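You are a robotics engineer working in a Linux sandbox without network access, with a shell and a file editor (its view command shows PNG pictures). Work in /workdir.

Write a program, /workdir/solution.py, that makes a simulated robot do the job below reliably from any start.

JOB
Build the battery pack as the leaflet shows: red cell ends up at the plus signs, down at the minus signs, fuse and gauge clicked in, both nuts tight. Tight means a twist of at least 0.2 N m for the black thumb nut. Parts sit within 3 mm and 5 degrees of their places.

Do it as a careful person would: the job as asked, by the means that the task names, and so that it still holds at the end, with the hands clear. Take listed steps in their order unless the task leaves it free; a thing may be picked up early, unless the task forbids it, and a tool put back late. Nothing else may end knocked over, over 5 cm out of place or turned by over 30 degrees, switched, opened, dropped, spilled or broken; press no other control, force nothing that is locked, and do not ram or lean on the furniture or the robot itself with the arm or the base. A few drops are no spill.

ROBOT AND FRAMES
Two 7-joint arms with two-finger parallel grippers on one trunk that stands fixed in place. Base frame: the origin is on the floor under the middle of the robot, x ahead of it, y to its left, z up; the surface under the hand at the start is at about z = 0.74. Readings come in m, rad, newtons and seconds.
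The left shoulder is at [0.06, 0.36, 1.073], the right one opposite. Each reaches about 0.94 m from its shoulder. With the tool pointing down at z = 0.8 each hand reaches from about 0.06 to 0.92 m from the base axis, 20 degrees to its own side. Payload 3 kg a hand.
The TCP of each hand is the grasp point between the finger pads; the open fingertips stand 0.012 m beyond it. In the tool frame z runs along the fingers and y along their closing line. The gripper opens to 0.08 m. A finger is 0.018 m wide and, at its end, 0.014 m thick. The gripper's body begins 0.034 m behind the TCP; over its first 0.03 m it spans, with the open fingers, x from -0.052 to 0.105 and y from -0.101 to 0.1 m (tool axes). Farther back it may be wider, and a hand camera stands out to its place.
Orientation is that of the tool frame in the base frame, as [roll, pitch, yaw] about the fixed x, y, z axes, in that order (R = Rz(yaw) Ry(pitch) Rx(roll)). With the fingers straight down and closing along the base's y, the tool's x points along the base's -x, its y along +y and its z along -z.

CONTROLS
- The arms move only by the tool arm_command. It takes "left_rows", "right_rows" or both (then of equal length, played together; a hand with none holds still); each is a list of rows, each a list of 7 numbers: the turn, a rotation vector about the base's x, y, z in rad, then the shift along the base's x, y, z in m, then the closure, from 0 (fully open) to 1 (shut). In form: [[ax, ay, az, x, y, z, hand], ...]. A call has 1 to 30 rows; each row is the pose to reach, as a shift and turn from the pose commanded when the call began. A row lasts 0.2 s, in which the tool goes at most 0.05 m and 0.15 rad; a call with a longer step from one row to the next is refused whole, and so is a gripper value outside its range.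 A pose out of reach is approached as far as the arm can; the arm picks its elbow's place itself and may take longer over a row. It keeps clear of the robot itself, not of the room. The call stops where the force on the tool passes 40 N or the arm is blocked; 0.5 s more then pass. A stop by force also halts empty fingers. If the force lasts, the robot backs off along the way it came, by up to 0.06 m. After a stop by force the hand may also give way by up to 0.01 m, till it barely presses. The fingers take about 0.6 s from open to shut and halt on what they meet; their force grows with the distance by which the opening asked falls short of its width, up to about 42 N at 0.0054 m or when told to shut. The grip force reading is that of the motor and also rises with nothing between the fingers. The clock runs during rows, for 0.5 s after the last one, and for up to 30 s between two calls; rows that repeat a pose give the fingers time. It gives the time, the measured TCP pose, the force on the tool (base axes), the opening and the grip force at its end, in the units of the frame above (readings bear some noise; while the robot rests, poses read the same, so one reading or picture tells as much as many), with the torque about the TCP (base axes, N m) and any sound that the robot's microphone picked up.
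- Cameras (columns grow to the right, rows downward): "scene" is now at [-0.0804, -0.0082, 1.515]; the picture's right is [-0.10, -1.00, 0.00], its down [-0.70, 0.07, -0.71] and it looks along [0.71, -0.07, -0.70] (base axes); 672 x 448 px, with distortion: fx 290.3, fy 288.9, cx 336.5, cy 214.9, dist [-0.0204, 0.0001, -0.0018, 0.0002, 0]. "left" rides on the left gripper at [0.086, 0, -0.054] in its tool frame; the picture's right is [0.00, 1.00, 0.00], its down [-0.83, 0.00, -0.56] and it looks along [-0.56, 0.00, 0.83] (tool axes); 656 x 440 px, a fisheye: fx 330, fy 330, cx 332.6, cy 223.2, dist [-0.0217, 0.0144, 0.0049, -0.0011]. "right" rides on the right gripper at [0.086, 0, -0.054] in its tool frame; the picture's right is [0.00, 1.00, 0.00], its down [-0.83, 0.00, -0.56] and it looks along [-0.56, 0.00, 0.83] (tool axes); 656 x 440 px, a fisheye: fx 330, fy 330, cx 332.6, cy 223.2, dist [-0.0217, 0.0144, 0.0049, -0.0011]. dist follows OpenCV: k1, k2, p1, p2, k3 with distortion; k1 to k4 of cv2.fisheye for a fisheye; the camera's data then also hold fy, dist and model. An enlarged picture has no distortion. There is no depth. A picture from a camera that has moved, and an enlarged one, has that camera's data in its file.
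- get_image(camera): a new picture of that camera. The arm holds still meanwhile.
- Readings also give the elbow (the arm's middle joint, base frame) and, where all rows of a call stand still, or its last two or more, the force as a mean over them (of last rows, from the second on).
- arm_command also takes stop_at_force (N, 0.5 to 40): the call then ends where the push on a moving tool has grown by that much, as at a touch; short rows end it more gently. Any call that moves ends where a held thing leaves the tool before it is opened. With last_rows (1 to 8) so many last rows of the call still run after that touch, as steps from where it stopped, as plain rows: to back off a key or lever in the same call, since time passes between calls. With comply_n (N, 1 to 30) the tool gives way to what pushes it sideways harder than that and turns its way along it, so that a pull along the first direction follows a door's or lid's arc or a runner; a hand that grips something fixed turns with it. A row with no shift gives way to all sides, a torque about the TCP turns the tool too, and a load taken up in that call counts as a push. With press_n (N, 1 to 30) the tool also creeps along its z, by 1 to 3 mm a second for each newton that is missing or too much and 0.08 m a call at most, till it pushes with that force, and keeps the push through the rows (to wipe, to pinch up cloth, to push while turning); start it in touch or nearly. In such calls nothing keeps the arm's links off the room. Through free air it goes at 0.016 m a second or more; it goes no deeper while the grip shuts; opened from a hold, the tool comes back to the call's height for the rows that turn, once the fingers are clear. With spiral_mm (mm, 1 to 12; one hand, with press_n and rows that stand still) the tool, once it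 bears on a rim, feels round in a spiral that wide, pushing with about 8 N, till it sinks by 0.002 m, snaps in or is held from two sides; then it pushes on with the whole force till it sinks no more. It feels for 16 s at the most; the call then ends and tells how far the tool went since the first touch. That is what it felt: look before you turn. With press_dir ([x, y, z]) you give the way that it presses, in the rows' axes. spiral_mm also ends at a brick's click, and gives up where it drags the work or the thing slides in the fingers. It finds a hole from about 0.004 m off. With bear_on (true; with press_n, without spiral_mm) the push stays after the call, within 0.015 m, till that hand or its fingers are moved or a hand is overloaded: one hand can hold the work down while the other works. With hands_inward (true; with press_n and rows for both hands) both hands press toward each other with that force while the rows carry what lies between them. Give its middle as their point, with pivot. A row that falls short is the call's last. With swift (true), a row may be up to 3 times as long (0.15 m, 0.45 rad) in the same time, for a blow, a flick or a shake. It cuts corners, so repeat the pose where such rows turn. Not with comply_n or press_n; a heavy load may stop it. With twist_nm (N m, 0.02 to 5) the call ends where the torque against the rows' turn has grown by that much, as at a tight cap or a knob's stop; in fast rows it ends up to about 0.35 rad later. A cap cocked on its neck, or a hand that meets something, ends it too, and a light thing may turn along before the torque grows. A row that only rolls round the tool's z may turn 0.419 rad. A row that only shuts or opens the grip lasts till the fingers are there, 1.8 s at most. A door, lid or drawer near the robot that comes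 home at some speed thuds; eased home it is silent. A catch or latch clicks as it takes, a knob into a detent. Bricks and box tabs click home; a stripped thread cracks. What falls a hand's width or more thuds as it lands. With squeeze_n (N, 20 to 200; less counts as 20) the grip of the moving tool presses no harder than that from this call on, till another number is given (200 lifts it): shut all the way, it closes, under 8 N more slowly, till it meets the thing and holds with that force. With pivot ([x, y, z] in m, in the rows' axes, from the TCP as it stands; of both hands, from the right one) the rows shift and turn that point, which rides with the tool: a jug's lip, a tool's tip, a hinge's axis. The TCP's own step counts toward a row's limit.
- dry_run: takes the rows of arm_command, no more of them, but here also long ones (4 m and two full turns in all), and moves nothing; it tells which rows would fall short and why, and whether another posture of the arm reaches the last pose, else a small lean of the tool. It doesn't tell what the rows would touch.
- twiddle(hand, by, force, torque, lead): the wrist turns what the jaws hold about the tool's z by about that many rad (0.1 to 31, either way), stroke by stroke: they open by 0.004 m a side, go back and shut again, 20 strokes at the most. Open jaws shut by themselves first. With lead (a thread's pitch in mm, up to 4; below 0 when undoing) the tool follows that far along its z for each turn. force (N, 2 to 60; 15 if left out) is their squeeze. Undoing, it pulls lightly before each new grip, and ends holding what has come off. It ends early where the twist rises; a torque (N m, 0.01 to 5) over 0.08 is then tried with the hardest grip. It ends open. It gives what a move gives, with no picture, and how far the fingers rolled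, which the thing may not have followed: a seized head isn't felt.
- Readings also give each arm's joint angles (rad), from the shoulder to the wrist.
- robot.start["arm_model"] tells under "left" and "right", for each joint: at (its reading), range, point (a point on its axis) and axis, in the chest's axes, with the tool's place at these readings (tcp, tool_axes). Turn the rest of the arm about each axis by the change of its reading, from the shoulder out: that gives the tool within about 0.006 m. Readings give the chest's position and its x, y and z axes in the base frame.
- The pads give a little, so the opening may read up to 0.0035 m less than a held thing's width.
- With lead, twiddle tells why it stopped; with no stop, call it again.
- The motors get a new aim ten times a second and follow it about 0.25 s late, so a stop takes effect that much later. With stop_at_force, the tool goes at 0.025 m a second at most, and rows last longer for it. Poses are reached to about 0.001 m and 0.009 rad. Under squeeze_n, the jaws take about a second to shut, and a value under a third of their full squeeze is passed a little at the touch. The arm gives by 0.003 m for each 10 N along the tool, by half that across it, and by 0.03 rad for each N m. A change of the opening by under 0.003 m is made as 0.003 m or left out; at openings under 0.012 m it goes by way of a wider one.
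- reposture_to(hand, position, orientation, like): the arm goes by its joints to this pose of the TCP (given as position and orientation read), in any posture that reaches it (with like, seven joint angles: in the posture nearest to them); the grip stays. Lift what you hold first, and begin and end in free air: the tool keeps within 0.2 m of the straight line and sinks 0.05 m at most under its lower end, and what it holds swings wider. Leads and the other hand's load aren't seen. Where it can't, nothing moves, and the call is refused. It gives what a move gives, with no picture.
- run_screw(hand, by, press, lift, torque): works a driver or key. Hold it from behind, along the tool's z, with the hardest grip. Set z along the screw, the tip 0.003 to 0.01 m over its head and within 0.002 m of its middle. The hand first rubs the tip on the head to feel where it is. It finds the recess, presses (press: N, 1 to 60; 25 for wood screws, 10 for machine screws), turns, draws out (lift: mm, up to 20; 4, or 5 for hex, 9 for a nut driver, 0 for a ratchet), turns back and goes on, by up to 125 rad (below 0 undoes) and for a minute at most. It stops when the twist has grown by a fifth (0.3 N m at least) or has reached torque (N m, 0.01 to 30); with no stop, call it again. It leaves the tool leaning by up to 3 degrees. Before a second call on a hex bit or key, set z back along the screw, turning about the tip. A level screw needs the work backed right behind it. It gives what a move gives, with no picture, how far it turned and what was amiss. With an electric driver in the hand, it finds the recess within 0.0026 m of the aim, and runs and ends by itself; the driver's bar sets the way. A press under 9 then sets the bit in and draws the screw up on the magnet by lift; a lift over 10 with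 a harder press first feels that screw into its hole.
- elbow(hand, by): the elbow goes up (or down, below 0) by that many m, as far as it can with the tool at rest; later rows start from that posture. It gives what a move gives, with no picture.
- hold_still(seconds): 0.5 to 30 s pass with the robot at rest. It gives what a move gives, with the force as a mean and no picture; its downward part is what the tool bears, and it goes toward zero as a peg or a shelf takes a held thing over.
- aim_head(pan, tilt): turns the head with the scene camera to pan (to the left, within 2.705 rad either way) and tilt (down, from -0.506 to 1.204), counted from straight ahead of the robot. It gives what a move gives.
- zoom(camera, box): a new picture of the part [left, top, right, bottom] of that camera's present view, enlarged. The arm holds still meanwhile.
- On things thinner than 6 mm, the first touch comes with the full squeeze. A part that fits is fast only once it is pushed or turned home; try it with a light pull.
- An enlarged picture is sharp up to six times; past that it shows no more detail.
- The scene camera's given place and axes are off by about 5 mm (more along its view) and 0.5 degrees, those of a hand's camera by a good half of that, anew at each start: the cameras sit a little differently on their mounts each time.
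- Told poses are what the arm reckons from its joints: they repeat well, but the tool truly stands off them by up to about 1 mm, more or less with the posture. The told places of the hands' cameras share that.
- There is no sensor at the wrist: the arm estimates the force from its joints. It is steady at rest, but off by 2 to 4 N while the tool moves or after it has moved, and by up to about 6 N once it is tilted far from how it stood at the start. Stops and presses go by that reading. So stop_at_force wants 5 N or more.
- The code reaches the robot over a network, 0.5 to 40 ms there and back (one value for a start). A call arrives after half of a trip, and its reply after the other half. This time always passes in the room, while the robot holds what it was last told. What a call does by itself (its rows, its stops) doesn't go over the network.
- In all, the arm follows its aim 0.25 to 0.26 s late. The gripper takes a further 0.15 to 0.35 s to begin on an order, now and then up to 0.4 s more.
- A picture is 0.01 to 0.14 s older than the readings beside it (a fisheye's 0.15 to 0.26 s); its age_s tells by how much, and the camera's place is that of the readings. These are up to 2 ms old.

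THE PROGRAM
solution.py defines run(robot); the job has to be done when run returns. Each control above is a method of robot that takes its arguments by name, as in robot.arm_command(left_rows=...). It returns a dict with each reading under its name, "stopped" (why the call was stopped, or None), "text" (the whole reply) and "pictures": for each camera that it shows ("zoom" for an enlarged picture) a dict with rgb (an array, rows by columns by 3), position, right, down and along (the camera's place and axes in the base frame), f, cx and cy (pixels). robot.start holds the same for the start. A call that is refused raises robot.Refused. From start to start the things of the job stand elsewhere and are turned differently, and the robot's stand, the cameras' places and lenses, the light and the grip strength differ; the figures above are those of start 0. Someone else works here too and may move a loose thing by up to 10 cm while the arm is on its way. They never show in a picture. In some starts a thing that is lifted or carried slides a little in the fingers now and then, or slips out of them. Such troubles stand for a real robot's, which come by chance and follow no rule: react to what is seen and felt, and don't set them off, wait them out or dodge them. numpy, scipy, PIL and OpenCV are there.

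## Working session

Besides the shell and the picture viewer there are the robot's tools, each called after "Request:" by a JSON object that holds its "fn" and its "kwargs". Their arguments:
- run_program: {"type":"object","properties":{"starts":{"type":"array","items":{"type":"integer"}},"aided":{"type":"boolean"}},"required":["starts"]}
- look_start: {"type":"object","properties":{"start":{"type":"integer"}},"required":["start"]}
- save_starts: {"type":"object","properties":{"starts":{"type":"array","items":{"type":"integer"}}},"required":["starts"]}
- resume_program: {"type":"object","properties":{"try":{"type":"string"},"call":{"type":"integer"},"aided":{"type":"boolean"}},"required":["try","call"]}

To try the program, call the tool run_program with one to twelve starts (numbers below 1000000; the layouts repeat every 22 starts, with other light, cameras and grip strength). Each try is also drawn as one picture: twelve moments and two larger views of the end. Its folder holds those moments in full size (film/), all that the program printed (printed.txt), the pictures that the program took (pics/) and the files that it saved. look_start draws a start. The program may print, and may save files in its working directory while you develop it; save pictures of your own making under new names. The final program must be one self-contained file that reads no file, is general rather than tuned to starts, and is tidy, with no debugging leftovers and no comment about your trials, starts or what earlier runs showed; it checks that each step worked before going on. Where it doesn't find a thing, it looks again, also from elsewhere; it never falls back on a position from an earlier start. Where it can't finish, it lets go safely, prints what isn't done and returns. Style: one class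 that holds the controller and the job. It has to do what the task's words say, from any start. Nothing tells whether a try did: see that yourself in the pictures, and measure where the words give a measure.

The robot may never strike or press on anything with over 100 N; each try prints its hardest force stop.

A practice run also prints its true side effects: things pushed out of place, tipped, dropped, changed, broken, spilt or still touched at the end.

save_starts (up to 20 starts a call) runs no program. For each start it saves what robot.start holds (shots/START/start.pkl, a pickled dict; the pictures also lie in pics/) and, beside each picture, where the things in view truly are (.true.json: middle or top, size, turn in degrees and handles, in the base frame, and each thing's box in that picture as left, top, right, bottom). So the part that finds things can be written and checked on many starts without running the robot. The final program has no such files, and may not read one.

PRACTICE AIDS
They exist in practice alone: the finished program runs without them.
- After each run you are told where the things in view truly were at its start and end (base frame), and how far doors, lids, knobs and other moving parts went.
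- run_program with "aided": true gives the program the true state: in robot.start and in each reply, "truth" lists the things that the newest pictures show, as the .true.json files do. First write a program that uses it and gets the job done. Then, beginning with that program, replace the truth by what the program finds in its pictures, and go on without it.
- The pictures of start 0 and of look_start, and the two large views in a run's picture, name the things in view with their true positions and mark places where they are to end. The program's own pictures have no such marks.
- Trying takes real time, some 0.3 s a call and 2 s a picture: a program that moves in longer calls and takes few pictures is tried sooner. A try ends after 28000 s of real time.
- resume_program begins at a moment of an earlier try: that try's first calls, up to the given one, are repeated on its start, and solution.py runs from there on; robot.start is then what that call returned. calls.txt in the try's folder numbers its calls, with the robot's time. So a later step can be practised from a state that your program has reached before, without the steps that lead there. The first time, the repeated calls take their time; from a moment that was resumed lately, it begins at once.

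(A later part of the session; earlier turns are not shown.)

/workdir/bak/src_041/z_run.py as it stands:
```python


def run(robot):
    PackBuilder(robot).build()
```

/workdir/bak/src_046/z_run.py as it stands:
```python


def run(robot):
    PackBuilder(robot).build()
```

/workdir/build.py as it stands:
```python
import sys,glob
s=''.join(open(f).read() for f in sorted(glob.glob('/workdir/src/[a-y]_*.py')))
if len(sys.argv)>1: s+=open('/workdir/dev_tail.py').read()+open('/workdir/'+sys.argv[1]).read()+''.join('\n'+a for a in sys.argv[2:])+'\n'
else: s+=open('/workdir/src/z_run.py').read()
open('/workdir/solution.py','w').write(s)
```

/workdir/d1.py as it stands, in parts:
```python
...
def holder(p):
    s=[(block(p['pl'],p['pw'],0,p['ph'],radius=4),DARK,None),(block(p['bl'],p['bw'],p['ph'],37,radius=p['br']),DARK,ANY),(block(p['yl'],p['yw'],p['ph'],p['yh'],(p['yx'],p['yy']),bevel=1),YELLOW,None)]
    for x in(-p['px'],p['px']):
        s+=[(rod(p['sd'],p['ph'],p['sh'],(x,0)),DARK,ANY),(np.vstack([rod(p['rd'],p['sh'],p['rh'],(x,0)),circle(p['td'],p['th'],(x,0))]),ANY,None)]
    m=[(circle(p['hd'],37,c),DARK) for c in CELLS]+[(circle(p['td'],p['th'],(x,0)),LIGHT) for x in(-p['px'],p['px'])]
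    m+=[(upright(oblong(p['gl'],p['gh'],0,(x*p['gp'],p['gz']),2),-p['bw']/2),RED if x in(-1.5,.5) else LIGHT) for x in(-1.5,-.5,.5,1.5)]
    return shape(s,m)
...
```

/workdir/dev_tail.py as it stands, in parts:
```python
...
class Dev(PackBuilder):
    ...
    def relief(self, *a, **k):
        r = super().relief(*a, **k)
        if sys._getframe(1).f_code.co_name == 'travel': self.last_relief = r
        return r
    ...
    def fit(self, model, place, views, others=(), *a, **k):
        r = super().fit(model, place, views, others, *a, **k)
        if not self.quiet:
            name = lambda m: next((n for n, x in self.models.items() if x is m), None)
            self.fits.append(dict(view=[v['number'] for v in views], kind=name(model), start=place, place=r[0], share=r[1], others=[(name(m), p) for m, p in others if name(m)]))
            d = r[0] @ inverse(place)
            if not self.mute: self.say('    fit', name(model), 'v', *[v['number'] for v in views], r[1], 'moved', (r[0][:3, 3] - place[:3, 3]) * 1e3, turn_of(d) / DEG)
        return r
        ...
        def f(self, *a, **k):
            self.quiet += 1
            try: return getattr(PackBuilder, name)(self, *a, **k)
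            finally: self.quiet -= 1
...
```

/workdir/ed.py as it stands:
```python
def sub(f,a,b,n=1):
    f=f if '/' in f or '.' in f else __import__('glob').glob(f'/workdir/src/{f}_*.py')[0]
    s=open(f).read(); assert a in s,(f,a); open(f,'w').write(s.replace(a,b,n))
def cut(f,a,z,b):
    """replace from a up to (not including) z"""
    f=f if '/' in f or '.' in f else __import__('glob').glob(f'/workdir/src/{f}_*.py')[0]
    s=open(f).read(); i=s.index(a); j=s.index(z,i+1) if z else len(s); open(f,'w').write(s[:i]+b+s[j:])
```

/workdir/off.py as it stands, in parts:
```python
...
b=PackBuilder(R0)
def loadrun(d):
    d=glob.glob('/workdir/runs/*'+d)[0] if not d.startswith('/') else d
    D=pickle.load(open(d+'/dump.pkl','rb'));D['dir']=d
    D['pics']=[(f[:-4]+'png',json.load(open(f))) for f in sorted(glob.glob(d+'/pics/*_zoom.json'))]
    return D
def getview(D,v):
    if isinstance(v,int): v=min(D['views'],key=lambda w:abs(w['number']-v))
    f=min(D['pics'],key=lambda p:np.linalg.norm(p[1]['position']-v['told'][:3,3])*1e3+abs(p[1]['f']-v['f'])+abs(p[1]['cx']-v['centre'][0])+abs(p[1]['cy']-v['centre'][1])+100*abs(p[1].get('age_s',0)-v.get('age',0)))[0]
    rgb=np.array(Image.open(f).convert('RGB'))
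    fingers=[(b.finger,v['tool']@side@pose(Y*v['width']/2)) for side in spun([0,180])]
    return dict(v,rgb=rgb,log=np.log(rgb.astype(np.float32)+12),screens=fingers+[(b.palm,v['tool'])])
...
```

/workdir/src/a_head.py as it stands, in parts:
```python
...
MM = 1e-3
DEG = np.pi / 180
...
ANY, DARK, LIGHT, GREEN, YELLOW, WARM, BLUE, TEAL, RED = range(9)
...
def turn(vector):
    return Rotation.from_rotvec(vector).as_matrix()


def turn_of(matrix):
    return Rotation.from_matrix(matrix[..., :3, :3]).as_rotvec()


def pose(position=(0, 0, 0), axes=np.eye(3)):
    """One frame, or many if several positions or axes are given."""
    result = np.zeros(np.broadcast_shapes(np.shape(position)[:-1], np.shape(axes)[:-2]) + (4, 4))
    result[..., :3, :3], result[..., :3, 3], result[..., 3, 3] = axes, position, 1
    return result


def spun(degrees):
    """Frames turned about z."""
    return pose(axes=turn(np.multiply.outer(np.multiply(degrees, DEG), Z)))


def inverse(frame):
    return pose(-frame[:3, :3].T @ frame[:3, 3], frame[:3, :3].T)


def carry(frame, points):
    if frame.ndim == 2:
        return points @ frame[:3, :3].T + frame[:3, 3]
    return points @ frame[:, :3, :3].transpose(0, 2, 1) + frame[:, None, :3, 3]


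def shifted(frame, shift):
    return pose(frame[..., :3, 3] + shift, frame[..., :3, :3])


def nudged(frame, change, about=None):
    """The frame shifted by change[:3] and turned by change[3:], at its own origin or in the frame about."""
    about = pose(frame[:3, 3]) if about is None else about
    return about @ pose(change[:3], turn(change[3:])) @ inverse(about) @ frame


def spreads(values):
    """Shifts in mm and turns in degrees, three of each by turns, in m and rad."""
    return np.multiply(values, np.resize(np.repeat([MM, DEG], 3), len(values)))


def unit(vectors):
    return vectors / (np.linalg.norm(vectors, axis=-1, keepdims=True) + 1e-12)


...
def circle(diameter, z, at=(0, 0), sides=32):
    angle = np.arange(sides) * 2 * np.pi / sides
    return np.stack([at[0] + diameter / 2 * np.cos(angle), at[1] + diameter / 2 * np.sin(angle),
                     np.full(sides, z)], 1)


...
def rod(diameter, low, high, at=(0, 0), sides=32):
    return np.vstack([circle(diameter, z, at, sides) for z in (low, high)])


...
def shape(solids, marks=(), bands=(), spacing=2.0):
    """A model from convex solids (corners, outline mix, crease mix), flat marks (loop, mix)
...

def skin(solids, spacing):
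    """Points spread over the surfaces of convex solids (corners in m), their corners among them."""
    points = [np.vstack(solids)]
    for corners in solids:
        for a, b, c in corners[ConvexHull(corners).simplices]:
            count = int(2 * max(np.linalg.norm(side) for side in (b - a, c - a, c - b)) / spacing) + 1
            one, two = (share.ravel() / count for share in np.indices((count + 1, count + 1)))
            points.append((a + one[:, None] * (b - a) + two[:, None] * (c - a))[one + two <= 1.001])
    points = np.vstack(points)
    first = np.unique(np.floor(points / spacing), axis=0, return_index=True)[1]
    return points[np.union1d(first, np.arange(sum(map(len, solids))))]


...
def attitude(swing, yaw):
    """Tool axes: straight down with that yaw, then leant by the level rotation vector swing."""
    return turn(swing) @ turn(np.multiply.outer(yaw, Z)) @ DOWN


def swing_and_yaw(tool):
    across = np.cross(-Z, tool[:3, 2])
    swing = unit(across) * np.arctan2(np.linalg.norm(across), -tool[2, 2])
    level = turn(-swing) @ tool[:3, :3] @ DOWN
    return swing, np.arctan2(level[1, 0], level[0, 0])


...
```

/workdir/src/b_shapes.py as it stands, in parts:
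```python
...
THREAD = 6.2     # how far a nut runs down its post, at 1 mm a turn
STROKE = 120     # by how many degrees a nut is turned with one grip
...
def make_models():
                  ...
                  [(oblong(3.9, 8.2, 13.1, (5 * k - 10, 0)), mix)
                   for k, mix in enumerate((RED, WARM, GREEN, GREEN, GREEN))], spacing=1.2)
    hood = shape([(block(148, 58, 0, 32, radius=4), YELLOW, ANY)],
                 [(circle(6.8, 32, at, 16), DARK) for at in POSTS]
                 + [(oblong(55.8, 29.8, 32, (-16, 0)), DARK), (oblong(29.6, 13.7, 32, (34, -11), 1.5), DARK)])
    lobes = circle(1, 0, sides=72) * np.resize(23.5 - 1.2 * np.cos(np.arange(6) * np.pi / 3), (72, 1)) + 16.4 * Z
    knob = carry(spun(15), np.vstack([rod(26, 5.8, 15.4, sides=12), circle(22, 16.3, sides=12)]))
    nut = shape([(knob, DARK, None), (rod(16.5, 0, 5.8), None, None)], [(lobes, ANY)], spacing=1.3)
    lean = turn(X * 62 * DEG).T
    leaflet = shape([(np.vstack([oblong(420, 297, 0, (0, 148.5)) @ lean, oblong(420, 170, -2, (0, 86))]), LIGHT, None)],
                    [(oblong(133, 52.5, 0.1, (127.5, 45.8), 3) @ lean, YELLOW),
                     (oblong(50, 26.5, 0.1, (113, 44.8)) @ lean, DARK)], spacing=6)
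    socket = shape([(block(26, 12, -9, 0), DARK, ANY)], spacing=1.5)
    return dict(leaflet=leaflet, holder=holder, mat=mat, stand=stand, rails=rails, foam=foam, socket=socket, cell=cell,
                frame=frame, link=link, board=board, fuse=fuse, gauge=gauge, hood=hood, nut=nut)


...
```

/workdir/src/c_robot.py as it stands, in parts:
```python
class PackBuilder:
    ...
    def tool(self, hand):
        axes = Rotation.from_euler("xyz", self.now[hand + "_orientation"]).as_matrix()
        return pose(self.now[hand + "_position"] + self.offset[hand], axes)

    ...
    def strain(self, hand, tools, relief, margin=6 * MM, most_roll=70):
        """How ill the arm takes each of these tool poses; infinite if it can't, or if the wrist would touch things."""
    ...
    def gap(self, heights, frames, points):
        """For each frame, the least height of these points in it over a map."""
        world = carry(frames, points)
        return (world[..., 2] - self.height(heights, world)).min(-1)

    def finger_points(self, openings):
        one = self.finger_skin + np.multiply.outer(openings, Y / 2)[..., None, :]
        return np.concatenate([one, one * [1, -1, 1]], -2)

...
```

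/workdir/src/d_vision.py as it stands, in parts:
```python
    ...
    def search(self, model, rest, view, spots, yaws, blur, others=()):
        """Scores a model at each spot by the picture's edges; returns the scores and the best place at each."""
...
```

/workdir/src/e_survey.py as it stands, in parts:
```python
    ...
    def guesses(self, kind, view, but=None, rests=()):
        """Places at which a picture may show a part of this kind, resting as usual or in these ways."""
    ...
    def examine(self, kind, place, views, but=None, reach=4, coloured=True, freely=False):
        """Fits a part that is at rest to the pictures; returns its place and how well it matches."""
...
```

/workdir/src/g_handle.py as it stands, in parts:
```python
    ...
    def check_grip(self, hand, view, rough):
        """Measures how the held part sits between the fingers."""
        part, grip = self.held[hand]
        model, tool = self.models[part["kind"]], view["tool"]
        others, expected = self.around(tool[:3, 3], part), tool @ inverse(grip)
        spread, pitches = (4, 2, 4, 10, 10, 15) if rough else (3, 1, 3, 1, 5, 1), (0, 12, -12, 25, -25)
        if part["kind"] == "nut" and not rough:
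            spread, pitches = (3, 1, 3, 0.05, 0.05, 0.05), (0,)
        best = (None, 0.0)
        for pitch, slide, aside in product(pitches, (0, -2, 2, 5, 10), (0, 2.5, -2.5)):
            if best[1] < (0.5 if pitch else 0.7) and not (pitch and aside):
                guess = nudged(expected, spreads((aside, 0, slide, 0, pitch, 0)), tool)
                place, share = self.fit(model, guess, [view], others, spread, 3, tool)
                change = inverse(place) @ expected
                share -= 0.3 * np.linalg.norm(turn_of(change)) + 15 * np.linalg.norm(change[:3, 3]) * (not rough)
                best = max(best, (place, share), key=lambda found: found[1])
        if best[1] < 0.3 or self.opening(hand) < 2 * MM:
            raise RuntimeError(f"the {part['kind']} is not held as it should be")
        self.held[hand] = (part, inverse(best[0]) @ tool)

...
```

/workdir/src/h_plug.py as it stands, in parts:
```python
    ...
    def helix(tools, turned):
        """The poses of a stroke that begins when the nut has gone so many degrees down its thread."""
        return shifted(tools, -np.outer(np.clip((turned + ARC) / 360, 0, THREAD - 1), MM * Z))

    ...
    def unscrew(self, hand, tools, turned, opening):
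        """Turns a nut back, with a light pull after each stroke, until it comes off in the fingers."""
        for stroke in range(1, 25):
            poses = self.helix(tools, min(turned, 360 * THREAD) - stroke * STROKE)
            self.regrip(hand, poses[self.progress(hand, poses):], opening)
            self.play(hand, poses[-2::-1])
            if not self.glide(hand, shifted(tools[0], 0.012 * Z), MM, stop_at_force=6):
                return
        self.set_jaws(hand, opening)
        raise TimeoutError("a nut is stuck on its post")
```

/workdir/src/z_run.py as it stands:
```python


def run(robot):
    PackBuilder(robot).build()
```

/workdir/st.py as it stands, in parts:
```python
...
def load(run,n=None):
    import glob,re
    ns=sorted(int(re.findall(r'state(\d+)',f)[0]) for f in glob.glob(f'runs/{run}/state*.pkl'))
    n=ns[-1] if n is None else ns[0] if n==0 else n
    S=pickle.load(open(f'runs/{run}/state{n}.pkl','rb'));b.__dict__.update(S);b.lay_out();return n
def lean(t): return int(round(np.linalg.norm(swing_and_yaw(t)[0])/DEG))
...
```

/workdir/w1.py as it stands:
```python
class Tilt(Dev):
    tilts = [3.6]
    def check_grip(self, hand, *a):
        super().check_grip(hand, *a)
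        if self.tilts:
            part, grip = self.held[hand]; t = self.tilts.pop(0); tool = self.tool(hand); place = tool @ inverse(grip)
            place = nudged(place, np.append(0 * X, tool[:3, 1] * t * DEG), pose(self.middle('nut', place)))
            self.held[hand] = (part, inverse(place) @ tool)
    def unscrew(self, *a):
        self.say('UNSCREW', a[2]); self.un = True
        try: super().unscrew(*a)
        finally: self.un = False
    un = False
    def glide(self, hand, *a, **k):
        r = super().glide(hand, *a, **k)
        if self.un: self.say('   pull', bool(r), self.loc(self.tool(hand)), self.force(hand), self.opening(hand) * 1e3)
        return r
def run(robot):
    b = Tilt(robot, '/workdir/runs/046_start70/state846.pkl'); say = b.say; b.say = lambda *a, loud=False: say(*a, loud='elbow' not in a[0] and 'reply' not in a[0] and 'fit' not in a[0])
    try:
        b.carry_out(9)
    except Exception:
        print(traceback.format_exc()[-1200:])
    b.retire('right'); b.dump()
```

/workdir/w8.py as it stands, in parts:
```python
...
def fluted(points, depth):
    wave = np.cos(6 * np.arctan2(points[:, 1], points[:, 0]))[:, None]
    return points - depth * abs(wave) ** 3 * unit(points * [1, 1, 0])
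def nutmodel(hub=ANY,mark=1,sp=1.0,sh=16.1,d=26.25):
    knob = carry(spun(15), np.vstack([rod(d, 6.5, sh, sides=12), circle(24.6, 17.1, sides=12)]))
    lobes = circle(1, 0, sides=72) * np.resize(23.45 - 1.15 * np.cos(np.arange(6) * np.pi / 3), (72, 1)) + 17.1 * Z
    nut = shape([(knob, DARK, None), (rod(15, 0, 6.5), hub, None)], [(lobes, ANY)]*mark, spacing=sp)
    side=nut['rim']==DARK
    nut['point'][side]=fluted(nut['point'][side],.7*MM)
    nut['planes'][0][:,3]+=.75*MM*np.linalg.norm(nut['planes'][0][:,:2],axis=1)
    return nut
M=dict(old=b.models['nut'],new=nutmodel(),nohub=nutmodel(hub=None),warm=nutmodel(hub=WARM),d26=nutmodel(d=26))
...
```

```bash
cd /workdir; cat > w9.py <<'EOF'
__name__='x';exec(open('w8.py').read())
m=M['warm'];R=[]
for d,n,v,p,H in pickle.load(open('/tmp/nutcases.pkl','rb')):
    if n==748: continue
    D=loadrun('/workdir/'+d);T=[f for f in D['fits'] if f['kind']=='nut' and n-14<f['view'][0]<n and len(f['view'])==1]
    if not T: continue
    T=[f for f in T if f['view']==T[-1]['view']];tv=getview(D,T[0]['view'][0]);f=T[0]
    used=f if len(T)==1 or T[1]['share']<f['share']+.15 else T[1]
    q,sh=max((b.fit(m,f['place']@t,[tv],(),(6,6,.05,.05,.05,8),3) for t in spun([0,10,20])),key=lambda x:x[1])
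    qz,shz=b.fit(m,q,[tv],(),(6,6,3,.05,.05,8),3)
    eye=carry(inverse(p),v['pose'][:3,3]);u=unit(eye*[1,1,0]);A=np.array([u,np.cross(Z,u),Z])
    # the take's own horizontal sight direction stands for u
    ut=unit((tv['pose'][:3,3]-q[:3,3])*[1,1,0]);At=np.array([ut,np.cross(Z,ut),Z])
    et=At@(q-used['place'])[:3,3]*1e3;ez=At@(qz-used['place'])[:3,3]*1e3
    g,s=b.fit(m,p,[v],(),(3,1,3,.05,.05,.05),3,v['tool']);e=A@(inverse(p)@g)[:3,3]*1e3
    yaw=(turn_of(inverse(used['place'])@q)[2]/DEG+15)%30-15
    print(d[-9:],n,f"el {np.degrees(np.arcsin(unit(eye-.011*Z)[2])):2.0f} held",e,'take',et,f'{sh:.2f} free z',ez,f'{shz:.2f} yaw {yaw:.1f}');R.append([e[0],e[0]-et[0],e[0]-ez[0]])
print(np.mean(R,0),np.std(R,0))
EOF
OMP_NUM_THREADS=1 python w9.py
```

```text
6_start66 633 el 35 held [1.45 0.24 0.15] take [ 0.65 -0.01 -0.08] 0.73 free z [ 0.39 -0.01 -0.35] 0.75 yaw -0.1
6_start66 734 el 14 held [ 0.32  0.43 -0.6 ] take [-0.62 -0.01 -1.03] 0.92 free z [-0.48 -0.01 -0.94] 0.93 yaw -0.0
6_start67 740 el 34 held [ 0.65  0.56 -0.66] take [ 0.58  0.07 -0.1 ] 0.74 free z [-0.1   0.   -0.83] 0.87 yaw -0.4
6_start67 841 el 13 held [ 1.58  0.48 -0.29] take [ 1.14 -0.01 -0.1 ] 0.91 free z [ 0.91  0.01 -0.23] 0.93 yaw -0.3
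6_start68 591 el 34 held [0.27 0.73 0.04] take [ 0.63  0.03 -0.08] 0.68 free z [-0.01  0.03 -0.68] 0.78 yaw 0.1
6_start68 698 el 27 held [ 0.06  0.4  -0.31] take [ 0.71 -0.04 -0.11] 0.73 free z [ 0.05  0.   -0.72] 0.83 yaw -0.5
6_start69 651 el 35 held [0.15 0.24 0.11] take [ 0.61 -0.01 -0.1 ] 0.78 free z [ 0.27 -0.01 -0.46] 0.82 yaw 0.2
6_start69 753 el 36 held [0.18 0.58 0.17] take [ 0.68 -0.02 -0.06] 0.74 free z [ 0.48 -0.02 -0.26] 0.75 yaw 0.1
6_start70 759 el 28 held [ 1.03  0.53 -0.75] take [ 0.67  0.04 -0.08] 0.68 free z [-0.09  0.   -0.83] 0.82 yaw -0.4
6_start70 859 el  7 held [-2.15  0.26 -0.74] take [ 1.15  0.04 -0.07] 0.70 free z [ 0.05  0.01 -0.67] 0.84 yaw -0.4
6_start71 827 el 34 held [ 1.    0.16 -0.14] take [ 0.63 -0.02 -0.1 ] 0.85 free z [ 0.39 -0.02 -0.36] 0.87 yaw -0.2
6_start71 929 el 21 held [ 2.09 -0.    0.3 ] take [ 1.06 -0.03 -0.02] 0.91 free z [ 1.02 -0.03 -0.05] 0.91 yaw -0.1
6_start72 639 el 34 held [-0.09 -1.03 -0.17] take [ 0.62 -0.02 -0.11] 0.83 free z [ 0.33 -0.01 -0.42] 0.86 yaw -0.0
6_start72 740 el 34 held [-0.23 -1.16  0.43] take [ 0.61 -0.02 -0.12] 0.83 free z [ 0.25 -0.   -0.49] 0.87 yaw -0.1
6_start73 548 el 34 held [-0.78 -0.5   0.66] take [ 0.59  0.01 -0.13] 0.78 free z [ 0.09 -0.01 -0.66] 0.85 yaw 0.0
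6_start73 653 el 34 held [-0.73 -0.38  0.23] take [ 0.59 -0.01 -0.14] 0.79 free z [ 0.13 -0.01 -0.61] 0.85 yaw 0.0
6_start74 625 el 35 held [-1.83 -0.5   0.06] take [ 0.66 -0.02 -0.06] 0.82 free z [ 0.46 -0.01 -0.28] 0.83 yaw -0.1
6_start75 571 el 35 held [ 0.51  0.68 -0.01] take [ 0.58 -0.01 -0.13] 0.82 free z [ 0.18 -0.01 -0.57] 0.87 yaw -0.0
6_start75 671 el 35 held [0.43 0.39 0.  ] take [ 0.57 -0.06 -0.1 ] 0.73 free z [ 0.01 -0.01 -0.72] 0.81 yaw 0.0
6_start76 662 el 27 held [0.01 0.14 0.16] take [ 0.86  0.   -0.07] 0.82 free z [ 0.68  0.   -0.23] 0.83 yaw 0.0
6_start76 803 el 34 held [-0.6  -0.3  -0.47] take [ 0.63  0.06 -0.1 ] 0.68 free z [-0.04  0.01 -0.78] 0.81 yaw -0.3
7_start70 859 el  6 held [0.12 0.58 0.07] take [ 1.19  0.15 -0.12] 0.72 free z [ 0.23  0.01 -0.6 ] 0.85 yaw 0.3
7_start70 920 el  6 held [ 0.21  0.72 -0.4 ] take [ 1.22  0.2  -0.03] 0.52 free z [-0.44 -0.01 -0.91] 0.97 yaw 1.5
7_start70 1010 el  6 held [0.46 0.41 0.23] take [ 1.34 -0.16 -0.04] 0.61 free z [-0.21 -0.   -0.81] 0.97 yaw -1.5
0_start22 591 el 33 held [0.47 0.49 0.07] take [ 0.82 -0.01  0.06] 0.84 free z [ 0.99 -0.01  0.22] 0.85 yaw -0.1
0_start22 696 el 12 held [0.34 0.13 0.62] take [ 1.15 -0.   -0.12] 0.92 free z [ 0.92  0.01 -0.25] 0.93 yaw -0.3
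0_start23 649 el 33 held [ 0.12 -0.08 -0.07] take [ 0.58 -0.05 -0.11] 0.76 free z [-0.05  0.01 -0.77] 0.87 yaw 0.0
0_start23 751 el 13 held [ 1.43  0.62 -0.9 ] take [ 1.07 -0.   -0.11] 0.93 free z [ 0.81  0.   -0.27] 0.94 yaw -0.2
0_start24 734 el 33 held [-1.54 -0.32 -0.6 ] take [ 0.54 -0.06 -0.02] 0.59 free z [-0.4   0.01 -1.1 ] 0.86 yaw -0.0
0_start24 840 el 26 held [-0.98 -0.43 -0.58] take [ 0.58  0.16 -0.03] 0.50 free z [-0.84  0.01 -1.41] 0.89 yaw 0.5
0_start25 602 el 36 held [ 0.29  0.38 -0.74] take [ 0.78  0.01 -0.02] 0.59 free z [-0.44  0.01 -1.17] 0.82 yaw 0.2
0_start25 704 el 36 held [ 0.82  0.82 -0.59] take [ 0.71  0.06 -0.01] 0.59 free z [-0.38 -0.02 -1.04] 0.76 yaw -0.0
0_start27 810 el 35 held [0.54 0.48 0.09] take [ 0.65 -0.02 -0.08] 0.84 free z [ 0.47 -0.02 -0.27] 0.85 yaw -0.2
0_start27 913 el 21 held [-0.27  0.2  -1.07] take [-1.23 -0.03 -1.46] 0.67 free z [-0.1  -0.02 -0.77] 0.86 yaw 0.4
0_start28 583 el 33 held [1.9  0.47 0.63] take [0.83 0.01 0.11] 0.80 free z [1.32 0.   0.57] 0.85 yaw -0.0
0_start28 701 el 33 held [ 1.48  0.58 -0.08] take [ 0.74 -0.03 -0.01] 0.85 free z [ 0.73 -0.03 -0.02] 0.85 yaw -0.2
0_start29 531 el 35 held [-0.89 -0.4  -0.67] take [ 0.62 -0.01 -0.11] 0.71 free z [ 0.17  0.01 -0.55] 0.76 yaw 0.1
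0_start29 636 el 36 held [-0.75 -0.33 -0.62] take [ 0.71  0.03 -0.03] 0.55 free z [-0.21  0.02 -0.89] 0.71 yaw 0.2
0_start30 579 el 33 held [0.06 0.02 0.06] take [ 0.64 -0.02 -0.07] 0.77 free z [ 0.42 -0.01 -0.32] 0.78 yaw 0.0
0_start30 712 el 40 held [-0.77  0.01 -0.76] take [ 0.54 -0.03 -0.06] 0.74 free z [ 0.36 -0.03 -0.32] 0.75 yaw 0.1
0_start32 639 el 27 held [-0.55 -0.23 -0.  ] take [ 0.68 -0.02 -0.13] 0.74 free z [ 0.03  0.01 -0.71] 0.83 yaw -0.0
0_start32 765 el 33 held [ 0.16 -0.21  0.03] take [ 0.61 -0.01 -0.12] 0.72 free z [ 0.22  0.   -0.5 ] 0.77 yaw -0.0
[ 0.14 -0.53 -0.06] [0.93 0.95 0.82]
```

```bash
cd /workdir; cat > w9.py <<'EOF'
__name__='x';exec(open('w8.py').read())
m=M['warm'];R=[]
for d,n,v,p,H in pickle.load(open('/tmp/nutcases.pkl','rb')):
    if n==748: continue
    eye=carry(inverse(p),v['pose'][:3,3]);u=unit(eye*[1,1,0]);A=np.array([u,np.cross(Z,u),Z])
    about=pose(v['tool'][:3,3],attitude(0*X,swing_and_yaw(v['tool'])[1]));r=[]
    for sx in (3,.5,.3,.2,.12):
        g,s=b.fit(m,p,[v],(),(sx,1,3,.02,.02,.02),3,about);e=A@(inverse(p)@g)[:3,3]*1e3;r+=[e[0]]
    R.append(r)
    if abs(r[0])>1 or n==859: print(d[-9:],n,f"el {np.degrees(np.arcsin(unit(eye-.011*Z)[2])):2.0f}",np.array(r),s)
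print(np.mean(R,0),np.std(R,0))
EOF
OMP_NUM_THREADS=1 python w9.py
```

```text
6_start66 633 el 35 [1.45 1.41 1.33 1.16 0.06] 0.4453386504641593
6_start67 841 el 13 [1.6  1.3  0.94 0.12 0.03] 0.6137696013311947
6_start70 759 el 28 [1.03 0.97 0.87 0.72 0.43] 0.7102221452342435
6_start70 859 el  7 [-2.15  0.25  0.18  0.12  0.07] 0.7767203608500738
6_start71 929 el 21 [2.11 1.99 1.78 0.08 0.04] 0.4768693279468564
6_start74 625 el 35 [-1.83 -1.75 -1.58 -0.19 -0.06] 0.4527004300248284
7_start70 859 el  6 [0.12 0.1  0.09 0.06 0.04] 0.7680871693154737
0_start23 751 el 13 [1.41 1.25 1.01 0.62 0.03] 0.5511175428656596
0_start24 734 el 33 [-1.54 -1.48 -1.37 -1.19 -0.1 ] 0.48450693828244795
0_start28 583 el 33 [1.89 1.82 1.68 0.19 0.06] 0.40686696043769494
0_start28 701 el 33 [1.46 1.4  1.31 1.11 0.12] 0.4868803898009524
[0.15 0.18 0.15 0.07 0.02] [0.92 0.8  0.73 0.49 0.24]
```

```bash
cd /workdir; cat > e_1.py <<'EOF'
from ed import *
cut('b', '''    lobes = circle(1, 0, sides=72)''', '''    lean = turn(X * 62''', '''    lobes = circle(1, 0, sides=72) * np.resize(23.45 - 1.15 * np.cos(np.arange(6) * np.pi / 3), (72, 1)) + 17.1 * Z
    knob = carry(spun(15), np.vstack([rod(26.25, 6.5, 16.1, sides=12), circle(24.6, 17.1, sides=12)]))
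    nut = fluted(shape([(knob, DARK, None), (rod(15, 0, 6.5), WARM, None)], [(lobes, ANY)], spacing=1.1), 12, 0.7)
''')
sub('a', '''def skin(solids, spacing):''', '''def fluted(model, count, depth):
    """The model with a groove of this depth in each of the sides of its first solid, whose outline is dark."""
    points, planes = model["point"], model["planes"][0]
    wave = abs(np.cos(count / 2 * np.arctan2(points[:, 1], points[:, 0]))) ** 3 * (model["rim"] == DARK)
    points -= depth * MM * wave[:, None] * unit(points * [1, 1, 0])
    planes[:, 3] += 1.1 * depth * MM * np.linalg.norm(planes[:, :2], axis=1)
    return model


def skin(solids, spacing):''')
cut('g', '''        spread, pitches = (4, 2, 4''', '''                change = inverse(place) @ expected''', '''        spread, about = (4, 2, 4, 10, 10, 15) if rough else (3, 1, 3, 1, 5, 1), tool
        pitches, asides = (0, 12, -12, 25, -25), (0, 2.5, -2.5)
        if part["kind"] == "nut" and not rough:     # it lies flat on both pads, and can only slide down
            spread, about = (0.4, 1, 3, 0.02, 0.02, 0.02), pose(tool[:3, 3], attitude(0 * X, swing_and_yaw(tool)[1]))
            pitches = asides = (0,)
        best = (None, 0.0)
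        for pitch, slide, aside in product(pitches, (0, -2, 2, 5, 10), asides):
            if best[1] < (0.5 if pitch else 0.7) and not (pitch and aside):
                guess = nudged(expected, spreads((aside, 0, slide, 0, pitch, 0)), about)
                place, share = self.fit(model, guess, [view], others, spread, 3, about)
''')
sub('h', '''            poses = self.helix(tools, min(turned, 360 * THREAD) - stroke * STROKE)
''', '''            left = min(turned, 360 * THREAD) - stroke * STROKE
            poses = self.helix(tools, left)
''')
sub('h', '''            if not self.glide(hand, shifted(tools[0], 0.012 * Z), MM, stop_at_force=6):''', '''            if left < 30 and not self.glide(hand, shifted(tools[0], 0.012 * Z), MM, stop_at_force=6):''')
sub('h', '"""Turns a nut back, with a light pull after each stroke, until it comes off in the fingers."""', '"""Turns a nut back until it follows a light pull."""')
EOF
python e_1.py; grep -n "nut" src/*.py | grep -v "^src/h_" | cut -c1-170; cat q3.py | head -40; ls q*.py; head -c 600 q5.py
```

```text
src/b_shapes.py:17:SEATS = dict(holder=0, cell=38.4, frame=59.5, link=71, board=80.6, fuse=91.2, gauge=91.2, hood=78.5, nut=110.5)
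src/b_shapes.py:24:         ("thumb nuts", "nut", POSTS, pose())]
src/b_shapes.py:26:FASTENERS = ("fuse", "gauge", "nut")     # these are home only once they have clicked or are tight
src/b_shapes.py:27:THREAD = 6.2     # how far a nut runs down its post, at 1 mm a turn
src/b_shapes.py:29:STROKE = 120     # by how many degrees a nut is turned with one grip
src/b_shapes.py:95:    nut = fluted(shape([(knob, DARK, None), (rod(15, 0, 6.5), WARM, None)], [(lobes, ANY)], spacing=1.1), 12, 0.7)
src/b_shapes.py:102:                frame=frame, link=link, board=board, fuse=fuse, gauge=gauge, hood=hood, nut=nut)
src/b_shapes.py:140:    darks = ("holder", "board", "hood", "nut", "gauge", "leaflet")
src/b_shapes.py:182:        nut=dict(
src/e_survey.py:210:                                finest=0.6 if kind == "nut" else 0.3)
src/f_plan.py:107:        ends, puts = self.handling(kind, grips, goals, relief, *((0.03, STROKE) if kind == "nut" else (0.07, 0)))
src/g_handle.py:21:        if kind in ("cell", "nut"):
src/g_handle.py:49:        part["place"] = place = self.settled(kind, place) if kind == "nut" else place
src/g_handle.py:78:        if part["kind"] == "nut" and not rough:     # it lies flat on both pads, and can only slide down
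src/i_job.py:105:        elif kind == "nut":
src/i_job.py:127:        if kind == "nut":
src/i_job.py:130:        return max((self.fit(self.models[kind], guess, views, others, spread, finest=0.6 if kind == "nut" else 0.3)
import sys;A=sys.argv[1:];sys.argv=sys.argv[:1];exec(open('q1.py').read())
rng=np.random.default_rng(0)
for s in map(int,A):
    world(s);p=max((p for p in b.parts if p['kind']=='link'),key=lambda p:p['place'][0,3]);rel=b.relief([p]);c=p['place'][:3,3]
    print(s,c,[np.linalg.norm((c-b.shoulder(h))[:2]).round(3) for h in b.SIDES])
    N=60000
    yaw=rng.uniform(-np.pi,np.pi,N);pitch=rng.uniform(-45,45,N)*DEG;roll=rng.uniform(-20,20,N)*DEG;op=rng.choice([0,.04,.08],N)
    R=turn(np.outer(yaw,Z))@turn(np.outer(pitch,Y))@turn(np.outer(roll,X))@DOWN
    tips=np.array([[x,y,z] for x,z in((6.5,12),(-6.5,12),(9,9.5),(-9,9.5)) for y in(0,14)])*MM
    tips=tips+op[:,None,None]/2*Y
    W=tips@R.transpose(0,2,1);low=W[np.arange(N),W[...,2].argmin(1)]
    for name,r,z in(('boss',5,9.5),('plate',17,1.5)):
        loc=rng.choice([-1,1],(N,2))*r if name=='boss' else np.array([[17,17],[17,-17],[-17,17],[-17,-17],[17,0],[-17,0],[0,17],[0,-17]])[rng.integers(0,8,N)]
        pt=carry(p['place'],np.c_[loc,np.full(N,z)]*MM)
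        T=pose(pt-low,R)
        for h in b.SIDES:
            cost=b.strain(h,T);k=np.flatnonzero(np.isfinite(cost))
            cost[k]+=b.crowding(rel,T[k],op[k]);k=np.flatnonzero(np.isfinite(cost));k=k[np.argsort(cost[k])]
            print('  ',name,h,len(k),[(round(cost[i],1),int(yaw[i]/DEG),int(pitch[i]/DEG),int(roll[i]/DEG),op[i]) for i in k[:3]])
            for dy in(-.09,.09):
                ok=k
                for f in np.linspace(.15,1,7):
                    t=shifted(T[ok],dy*f*Y);ok=ok[np.isfinite(b.strain(h,t)+b.crowding(rel,t,op[ok]))] if len(ok) else ok
                print('       drag',dy,len(ok))
q1.py
q2.py
q3.py
q4.py
q5.py
q6.py
q7.py
q8.py
q9.py
exec(open('st.py').read())
for s in (0,2,7,9,10):
    D=loadrun(f'035_start{s}');load(f'035_start{s}')
    L=open(f'runs/035_start{s}/log.txt').read().split('\n');n=[int(l[1:].split()[0]) for l in L if 'FORGET cell' in l and l[0]=='['][-1 if s==0 else 0]
    print(s,n,[v['number'] for v in D['views'] if n-10<v['number']<n+12])
```

```bash
cd /workdir; cat st.py; cat > w9.py <<'EOF'
exec(open('st.py').read())
import re
for s in range(66,77):
    r=f'046_start{s}';D=loadrun(r);n=int(re.search(r'STATE (\d+)',open(D['dir']+'/log.txt').read())[1]);load(r,n)
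    nuts=[p['place'] for p in b.parts if p['kind']=='nut'];b.parts=[p for p in b.parts if p['kind'] not in('nut','gauge','fuse')]
    V=[v for v in D['views'] if v['number']<n and .3<np.linalg.norm(v['pose'][2,3]-.75)/.96<.36 and v['f']<700]
    T,F=[],[]
    for v in V:
        v=getview(D,v)
        for g in b.guesses('nut',v):
            p,m=b.examine('nut',g,[v],reach=3);d=min(np.linalg.norm((p-q)[:3,3]) for q in nuts)
            (T if d<.004 else F).append(round(m,2))
    print(s,len(V),'true',sorted(T)[::-1],'false',sorted(F)[::-1][:4],flush=True)
EOF
OMP_NUM_THREADS=1 python w9.py 2>&1 | sed 's/np.float64//g'
```

```text
exec(open('off.py').read())
def load(run,n=None):
    import glob,re
    ns=sorted(int(re.findall(r'state(\d+)',f)[0]) for f in glob.glob(f'runs/{run}/state*.pkl'))
    n=ns[-1] if n is None else ns[0] if n==0 else n
    S=pickle.load(open(f'runs/{run}/state{n}.pkl','rb'));b.__dict__.update(S);b.lay_out();return n
def lean(t): return int(round(np.linalg.norm(swing_and_yaw(t)[0])/DEG))
def loc(p):
    q=inverse(b.holder)@p;return f"{(q[:3,3]*1e3).round(1)} tilt {np.degrees(np.arccos(min(1,abs(q[2,2])))):.1f} yaw {np.degrees(np.arctan2(*q[1::-1,0 if abs(q[2,0])<.8 else 2])):.1f}"
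def show():
    for p in b.parts:
        if not p['built']: print(p['kind'],loc(p['place']))
def why(part,name='grips',without=()):
    g=b.kinds[part['kind']][name];rel=b.relief([part,*without]);T=(part['place']@b.kinds[part['kind']]['spins'][:,None]@g['frames']).reshape(-1,4,4);W=np.tile(g['widths'],b.kinds[part['kind']]['turns'])+PLAY
    k=T[:,2,2]<-.55;T,W=T[k],W[k]
    for h in b.SIDES:
        s=np.maximum(b.strain(h,T,rel),b.strain(h,shifted(T,.05*Z),rel));ok=np.isfinite(s)
        f=b.gap(rel[1],T[ok],b.finger_points(W[ok]))*1e3;p=b.gap(rel[5],T[ok],b.palm_skin)*1e3
        o=np.argsort(-np.minimum(f,p))[:8]
        print(h,name,'reach',ok.sum(),'of',len(T),[f"L{lean(T[ok][i])} s{s[ok][i]:.1f} f{f[i]:.1f} p{p[i]:.1f}" for i in o])
66 8 true [(0.86), (0.85), (0.82), (0.8), (0.75), (0.72)] false [(0.33), (0.28), (0.13), (0.12)]
67 8 true [(0.81), (0.81), (0.8), (0.73), (0.65)] false [(0.33), (0.3), (0.28), (0.23)]
68 8 true [(0.87), (0.81), (0.81), (0.8), (0.74), (0.71)] false [(0.42), (0.27), (0.25), (0.24)]
69 8 true [(0.84), (0.72), (0.71), (0.66), (0.23)] false [(0.29), (0.26), (0.22), (0.15)]
70 4 true [(0.82), (0.74), (0.67)] false [(0.28), (0.24)]
71 7 true [(0.84), (0.82), (0.78), (0.73), (0.7)] false [(0.3), (0.28), (0.27), (0.18)]
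72 7 true [(0.84), (0.8), (0.77), (0.69), (0.65)] false [(0.43), (0.34), (0.3), (0.13)]
73 8 true [(0.77), (0.76), (0.73), (0.68), (0.66)] false [(0.26), (0.24), (0.16), (0.1)]
74 8 true [(0.87), (0.85), (0.8), (0.69), (0.67), (0.57)] false [(0.34), (0.27), (0.27), (0.26)]
75 8 true [(0.86), (0.85), (0.83), (0.82), (0.82), (0.69), (0.69)] false [(0.37), (0.34), (0.33), (0.21)]
76 7 true [(0.85), (0.81), (0.79), (0.67)] false [(0.37), (0.3), (0.27), (0.13)]
```

```bash
cd /workdir; sed -i "s/loud='elbow' not in a\[0\] and 'reply' not in a\[0\] and 'fit' not in a\[0\]/loud=any(k in a[0] for k in ('grip','STOP','strokes','HOP','pull','UNSC','locate','ended')) or 'STOP' in a/" w1.py; python build.py w1.py
```

```text
(no output)
```

Request:
{"fn": "resume_program", "kwargs": {"try": "046_start70", "call": 846}}

```text
start 70: the program ran to its end; ended at 1325 s after 7 calls; force stops 0; side effects: none; picture: runs/048_start70/film.png
truly, at the start (base frame, m): pack cell middle [0.663, 0.242, 0.78], turned -137.0 degrees; pack cell middle [0.7, 0.181, 0.78], turned -90.0 degrees; pack cell middle [0.7, 0.127, 0.78], turned -90.0 degrees; pack cell middle [0.655, 0.046, 0.78], turned -78.0 degrees; pack cell middle [0.762, 0.235, 0.78], turned -90.0 degrees; pack cell middle [0.789, 0.185, 0.78], turned -86.0 degrees; pack cell middle [0.796, 0.148, 0.78], turned 97.0 degrees; pack cell middle [0.762, 0.073, 0.78], turned -90.0 degrees; cell frame middle [0.884, 0.157, 0.758], turned -120.0 degrees; link plate middle [0.73, 0.003, 0.753], turned -139.0 degrees; link plate middle [0.908, -0.114, 0.753], turned -23.0 degrees; protection board middle [0.68, -0.326, 0.763], turned -61.0 degrees; pack hood middle [0.922, -0.368, 0.764], turned -6.0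 degrees; pack fuse middle [0.822, -0.313, 0.751], turned 72.0 degrees; gauge module middle [0.746, -0.485, 0.754], turned 158.0 degrees; black thumb nut middle [0.843, -0.442, 0.756], turned 25.0 degrees
truly, at the end (base frame, m): pack cell middle [0.814, -0.064, 0.786], turned -139.0 degrees; pack cell middle [0.814, -0.136, 0.786], turned -165.0 degrees; pack cell middle [0.814, -0.088, 0.786], turned -90.0 degrees; pack cell middle [0.814, -0.112, 0.786], turned -49.0 degrees; cell frame middle [0.826, -0.1, 0.818], turned -90.0 degrees; link plate middle [0.826, -0.124, 0.824], turned 0.0 degrees; pack hood middle [0.826, -0.1, 0.842], turned -90.0 degrees; black thumb nut middle [0.826, -0.162, 0.866], turned 95.0 degrees; black thumb nut middle [0.678, -0.517, 0.748], turned -43.0 degrees
[846] HOP nut right goal  cost 2.75 lean 46 46 from [ 418.4 -147.3   -8. ] tilt 0.0 yaw 110.7 real 1
[850] tilt, yaw), reach,
                   ~~~~~~~~^^^^^^^^^^^^^^^^^^^^^^^^^^^^^^^^^^^^^^^^^^^^^^^^^^^^^^^^^^^^^^^^^^^
                            finest=0.6 if kind == "nut" else 0.3)
                            ^^^^^^^^^^^^^^^^^^^^^^^^^^^^^^^^^^^^^
  File "solution.py", line 1998, in fit
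    if not self.mute: self.say('    fit', name(model), 'v', *[v['number'] for v in views], r[1], 'moved', (r[0][:3, 3] - place[:3, 3]) * 1e3, turn_of(d) / DEG)
                      ~~~~~~~~^^^^^^^^^^^^^^^^^^^^^^^^^^^^^^^^^^^^^^^^^^^^^^^^^^^^^^^^^^^^^^^^^^^^^^^^^^^^^^^^^^^^^^^^^^^^^^^^^^^^^^^^^^^^^^^^^^^^^^^^^^^^^^^^^
  File "solution.py", line 2090, in <lambda>
    b = Tilt(robot, '/workdir/runs/046_start70/state846.pkl'); say = b.say; b.say = lambda *a, loud=False: say(*a, loud=any(k in a[0] for k in ('grip','STOP','strokes','HOP','pull','UNSC','locate','ended')) or 'STOP' in a)
                                                                                                                                                                                                                  ^^^^^^^^^^^
ValueError: The truth value of an array with more than one element is ambiguous. Use a.any() or a.all()
```

```bash
cd /workdir; cat > w9.py <<'EOF'
exec(open('st.py').read())
load('046_start70',846)
nut=[p for p in b.parts if p['kind']=='nut' and not p['built']][0];rel=b.relief([nut]);G=b.kinds['nut']['grips']
seat=b.holder@pose(np.array([-62,0,110.5])*MM)
for k,f in enumerate(G['frames']):
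    T=seat@spun(np.arange(0,360,15))@f
    s=np.maximum(b.strain('right',T,rel),b.strain('right',shifted(T,.035*Z),rel));ok=np.isfinite(s)
    if ok.sum()<8: continue
    print('lean',lean(T[0]),np.sign(T[0][2,0]))
    print('  strain',' '.join(f'{x:4.1f}' for x in s))
    print('  palm  ',' '.join(f'{x:4.0f}' for x in b.gap(rel[5],T,b.palm_skin)*1e3))
    print('  palm0 ',' '.join(f'{x:4.0f}' for x in b.gap(rel[0],T,b.palm_skin)*1e3))
    print('  fing  ',' '.join(f'{x:4.0f}' for x in b.gap(rel[1],T,b.finger_points(np.full(len(T),.033)))*1e3))
EOF
OMP_NUM_THREADS=1 python w9.py 2>&1 | sed 's/np.float64//g'
```

```text
lean 22 -1.0
  strain  inf  inf  inf  inf  0.2  0.1  0.0  0.0  0.0  0.0  0.0  0.1  inf  inf  inf  inf  inf  inf  inf  inf  inf  inf  inf  inf
  palm     50   50   47   47   45   45   45   45   45   45   45   27   11   27   45   45   45   44   45   45   45   45   48   48
  palm0    50   50   47   47   47   47   47   45   45   45   45   27   14   27   45   45   45   45   45   45   48   48   48   51
  fing      5    5    5    5    5    5    5    5    5    5    5    5    5    5    5    5    5    5    5    5    5    5    5    5
lean 30 -1.0
  strain  inf  inf  inf  1.0  0.2  0.2  0.1  0.0  0.0  0.1  0.1  0.1  0.7  inf  inf  inf  inf  inf  inf  inf  inf  inf  inf  inf
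  palm     50   49   44   44   44   40   44   41   41   41   41   12   -4   12   41   41   40   39   41   41   41   44   44   49
  palm0    58   49   49   49   44   44   44   41   41   41   41   12   -1   12   41   41   41   41   44   44   44   44   49   49
  fing      5    5    5    5    5    5    5    5    5    5    5    5    5    5    5    5    5    5    5    5    5    5    5    5
lean 38 -1.0
  strain  inf  inf  inf  0.8  0.4  0.3  0.2  0.0  0.0  0.2  0.2  0.2  0.4  inf  inf  inf  inf  inf  inf  inf  inf  inf  inf  inf
  palm     57   46   46   40   40   40   40   36   24   36   36   -2  -19   -2   36   36   24   36   40   40   40   40   47   47
  palm0    57   57   57   46   46   46   46   36   33   36   36   -2  -17   -2   36   36   33   36   47   40   47   47   47   57
  fing      5    5    5    5    5    5    5    5    5    5    5    5    5    5    5    5    5    5    5    5    5    5    5    5
lean 46 1.0
  strain  0.6  inf  inf  inf  inf  inf  inf  inf  inf  inf  inf  inf  inf  inf  inf  0.5  0.5  0.7  0.7  inf  0.9  inf  1.2  0.7
  palm     11   12   12   26   17   31   42   42   42   42   42   50   55   49   49   42   42   42   42   30   16   26   11   11
  palm0    11   12   12   26   20   31   42   42   42   42   50   59  107   55   49   49   42   42   42   30   21   30   11   12
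  fing      5    5    5    5    5    5    5    5    5    5    5    5    5    5    5    5    5    5    5    5    5    5    5    5
lean 46 -1.0
  strain  inf  inf  inf  1.0  0.8  0.9  0.8  0.4  0.3  0.7  0.7  0.5  0.5  inf  inf  inf  inf  inf  inf  inf  inf  inf  inf  inf
  palm     55   55   43   43   43   35   43   30   17   30   30  -17  -34  -17   30   30   16   30   36   36   36   43   43   55
  palm0    72   59   59   59   43   43   43   30   25   31   30  -17  -33  -17   30   30   25   31   43   43   43   43   55   55
  fing      5    5    5    5    5    5    5    5    5    5    5    5    5    5    5    5    5    5    5    5    5    5    5    5
```

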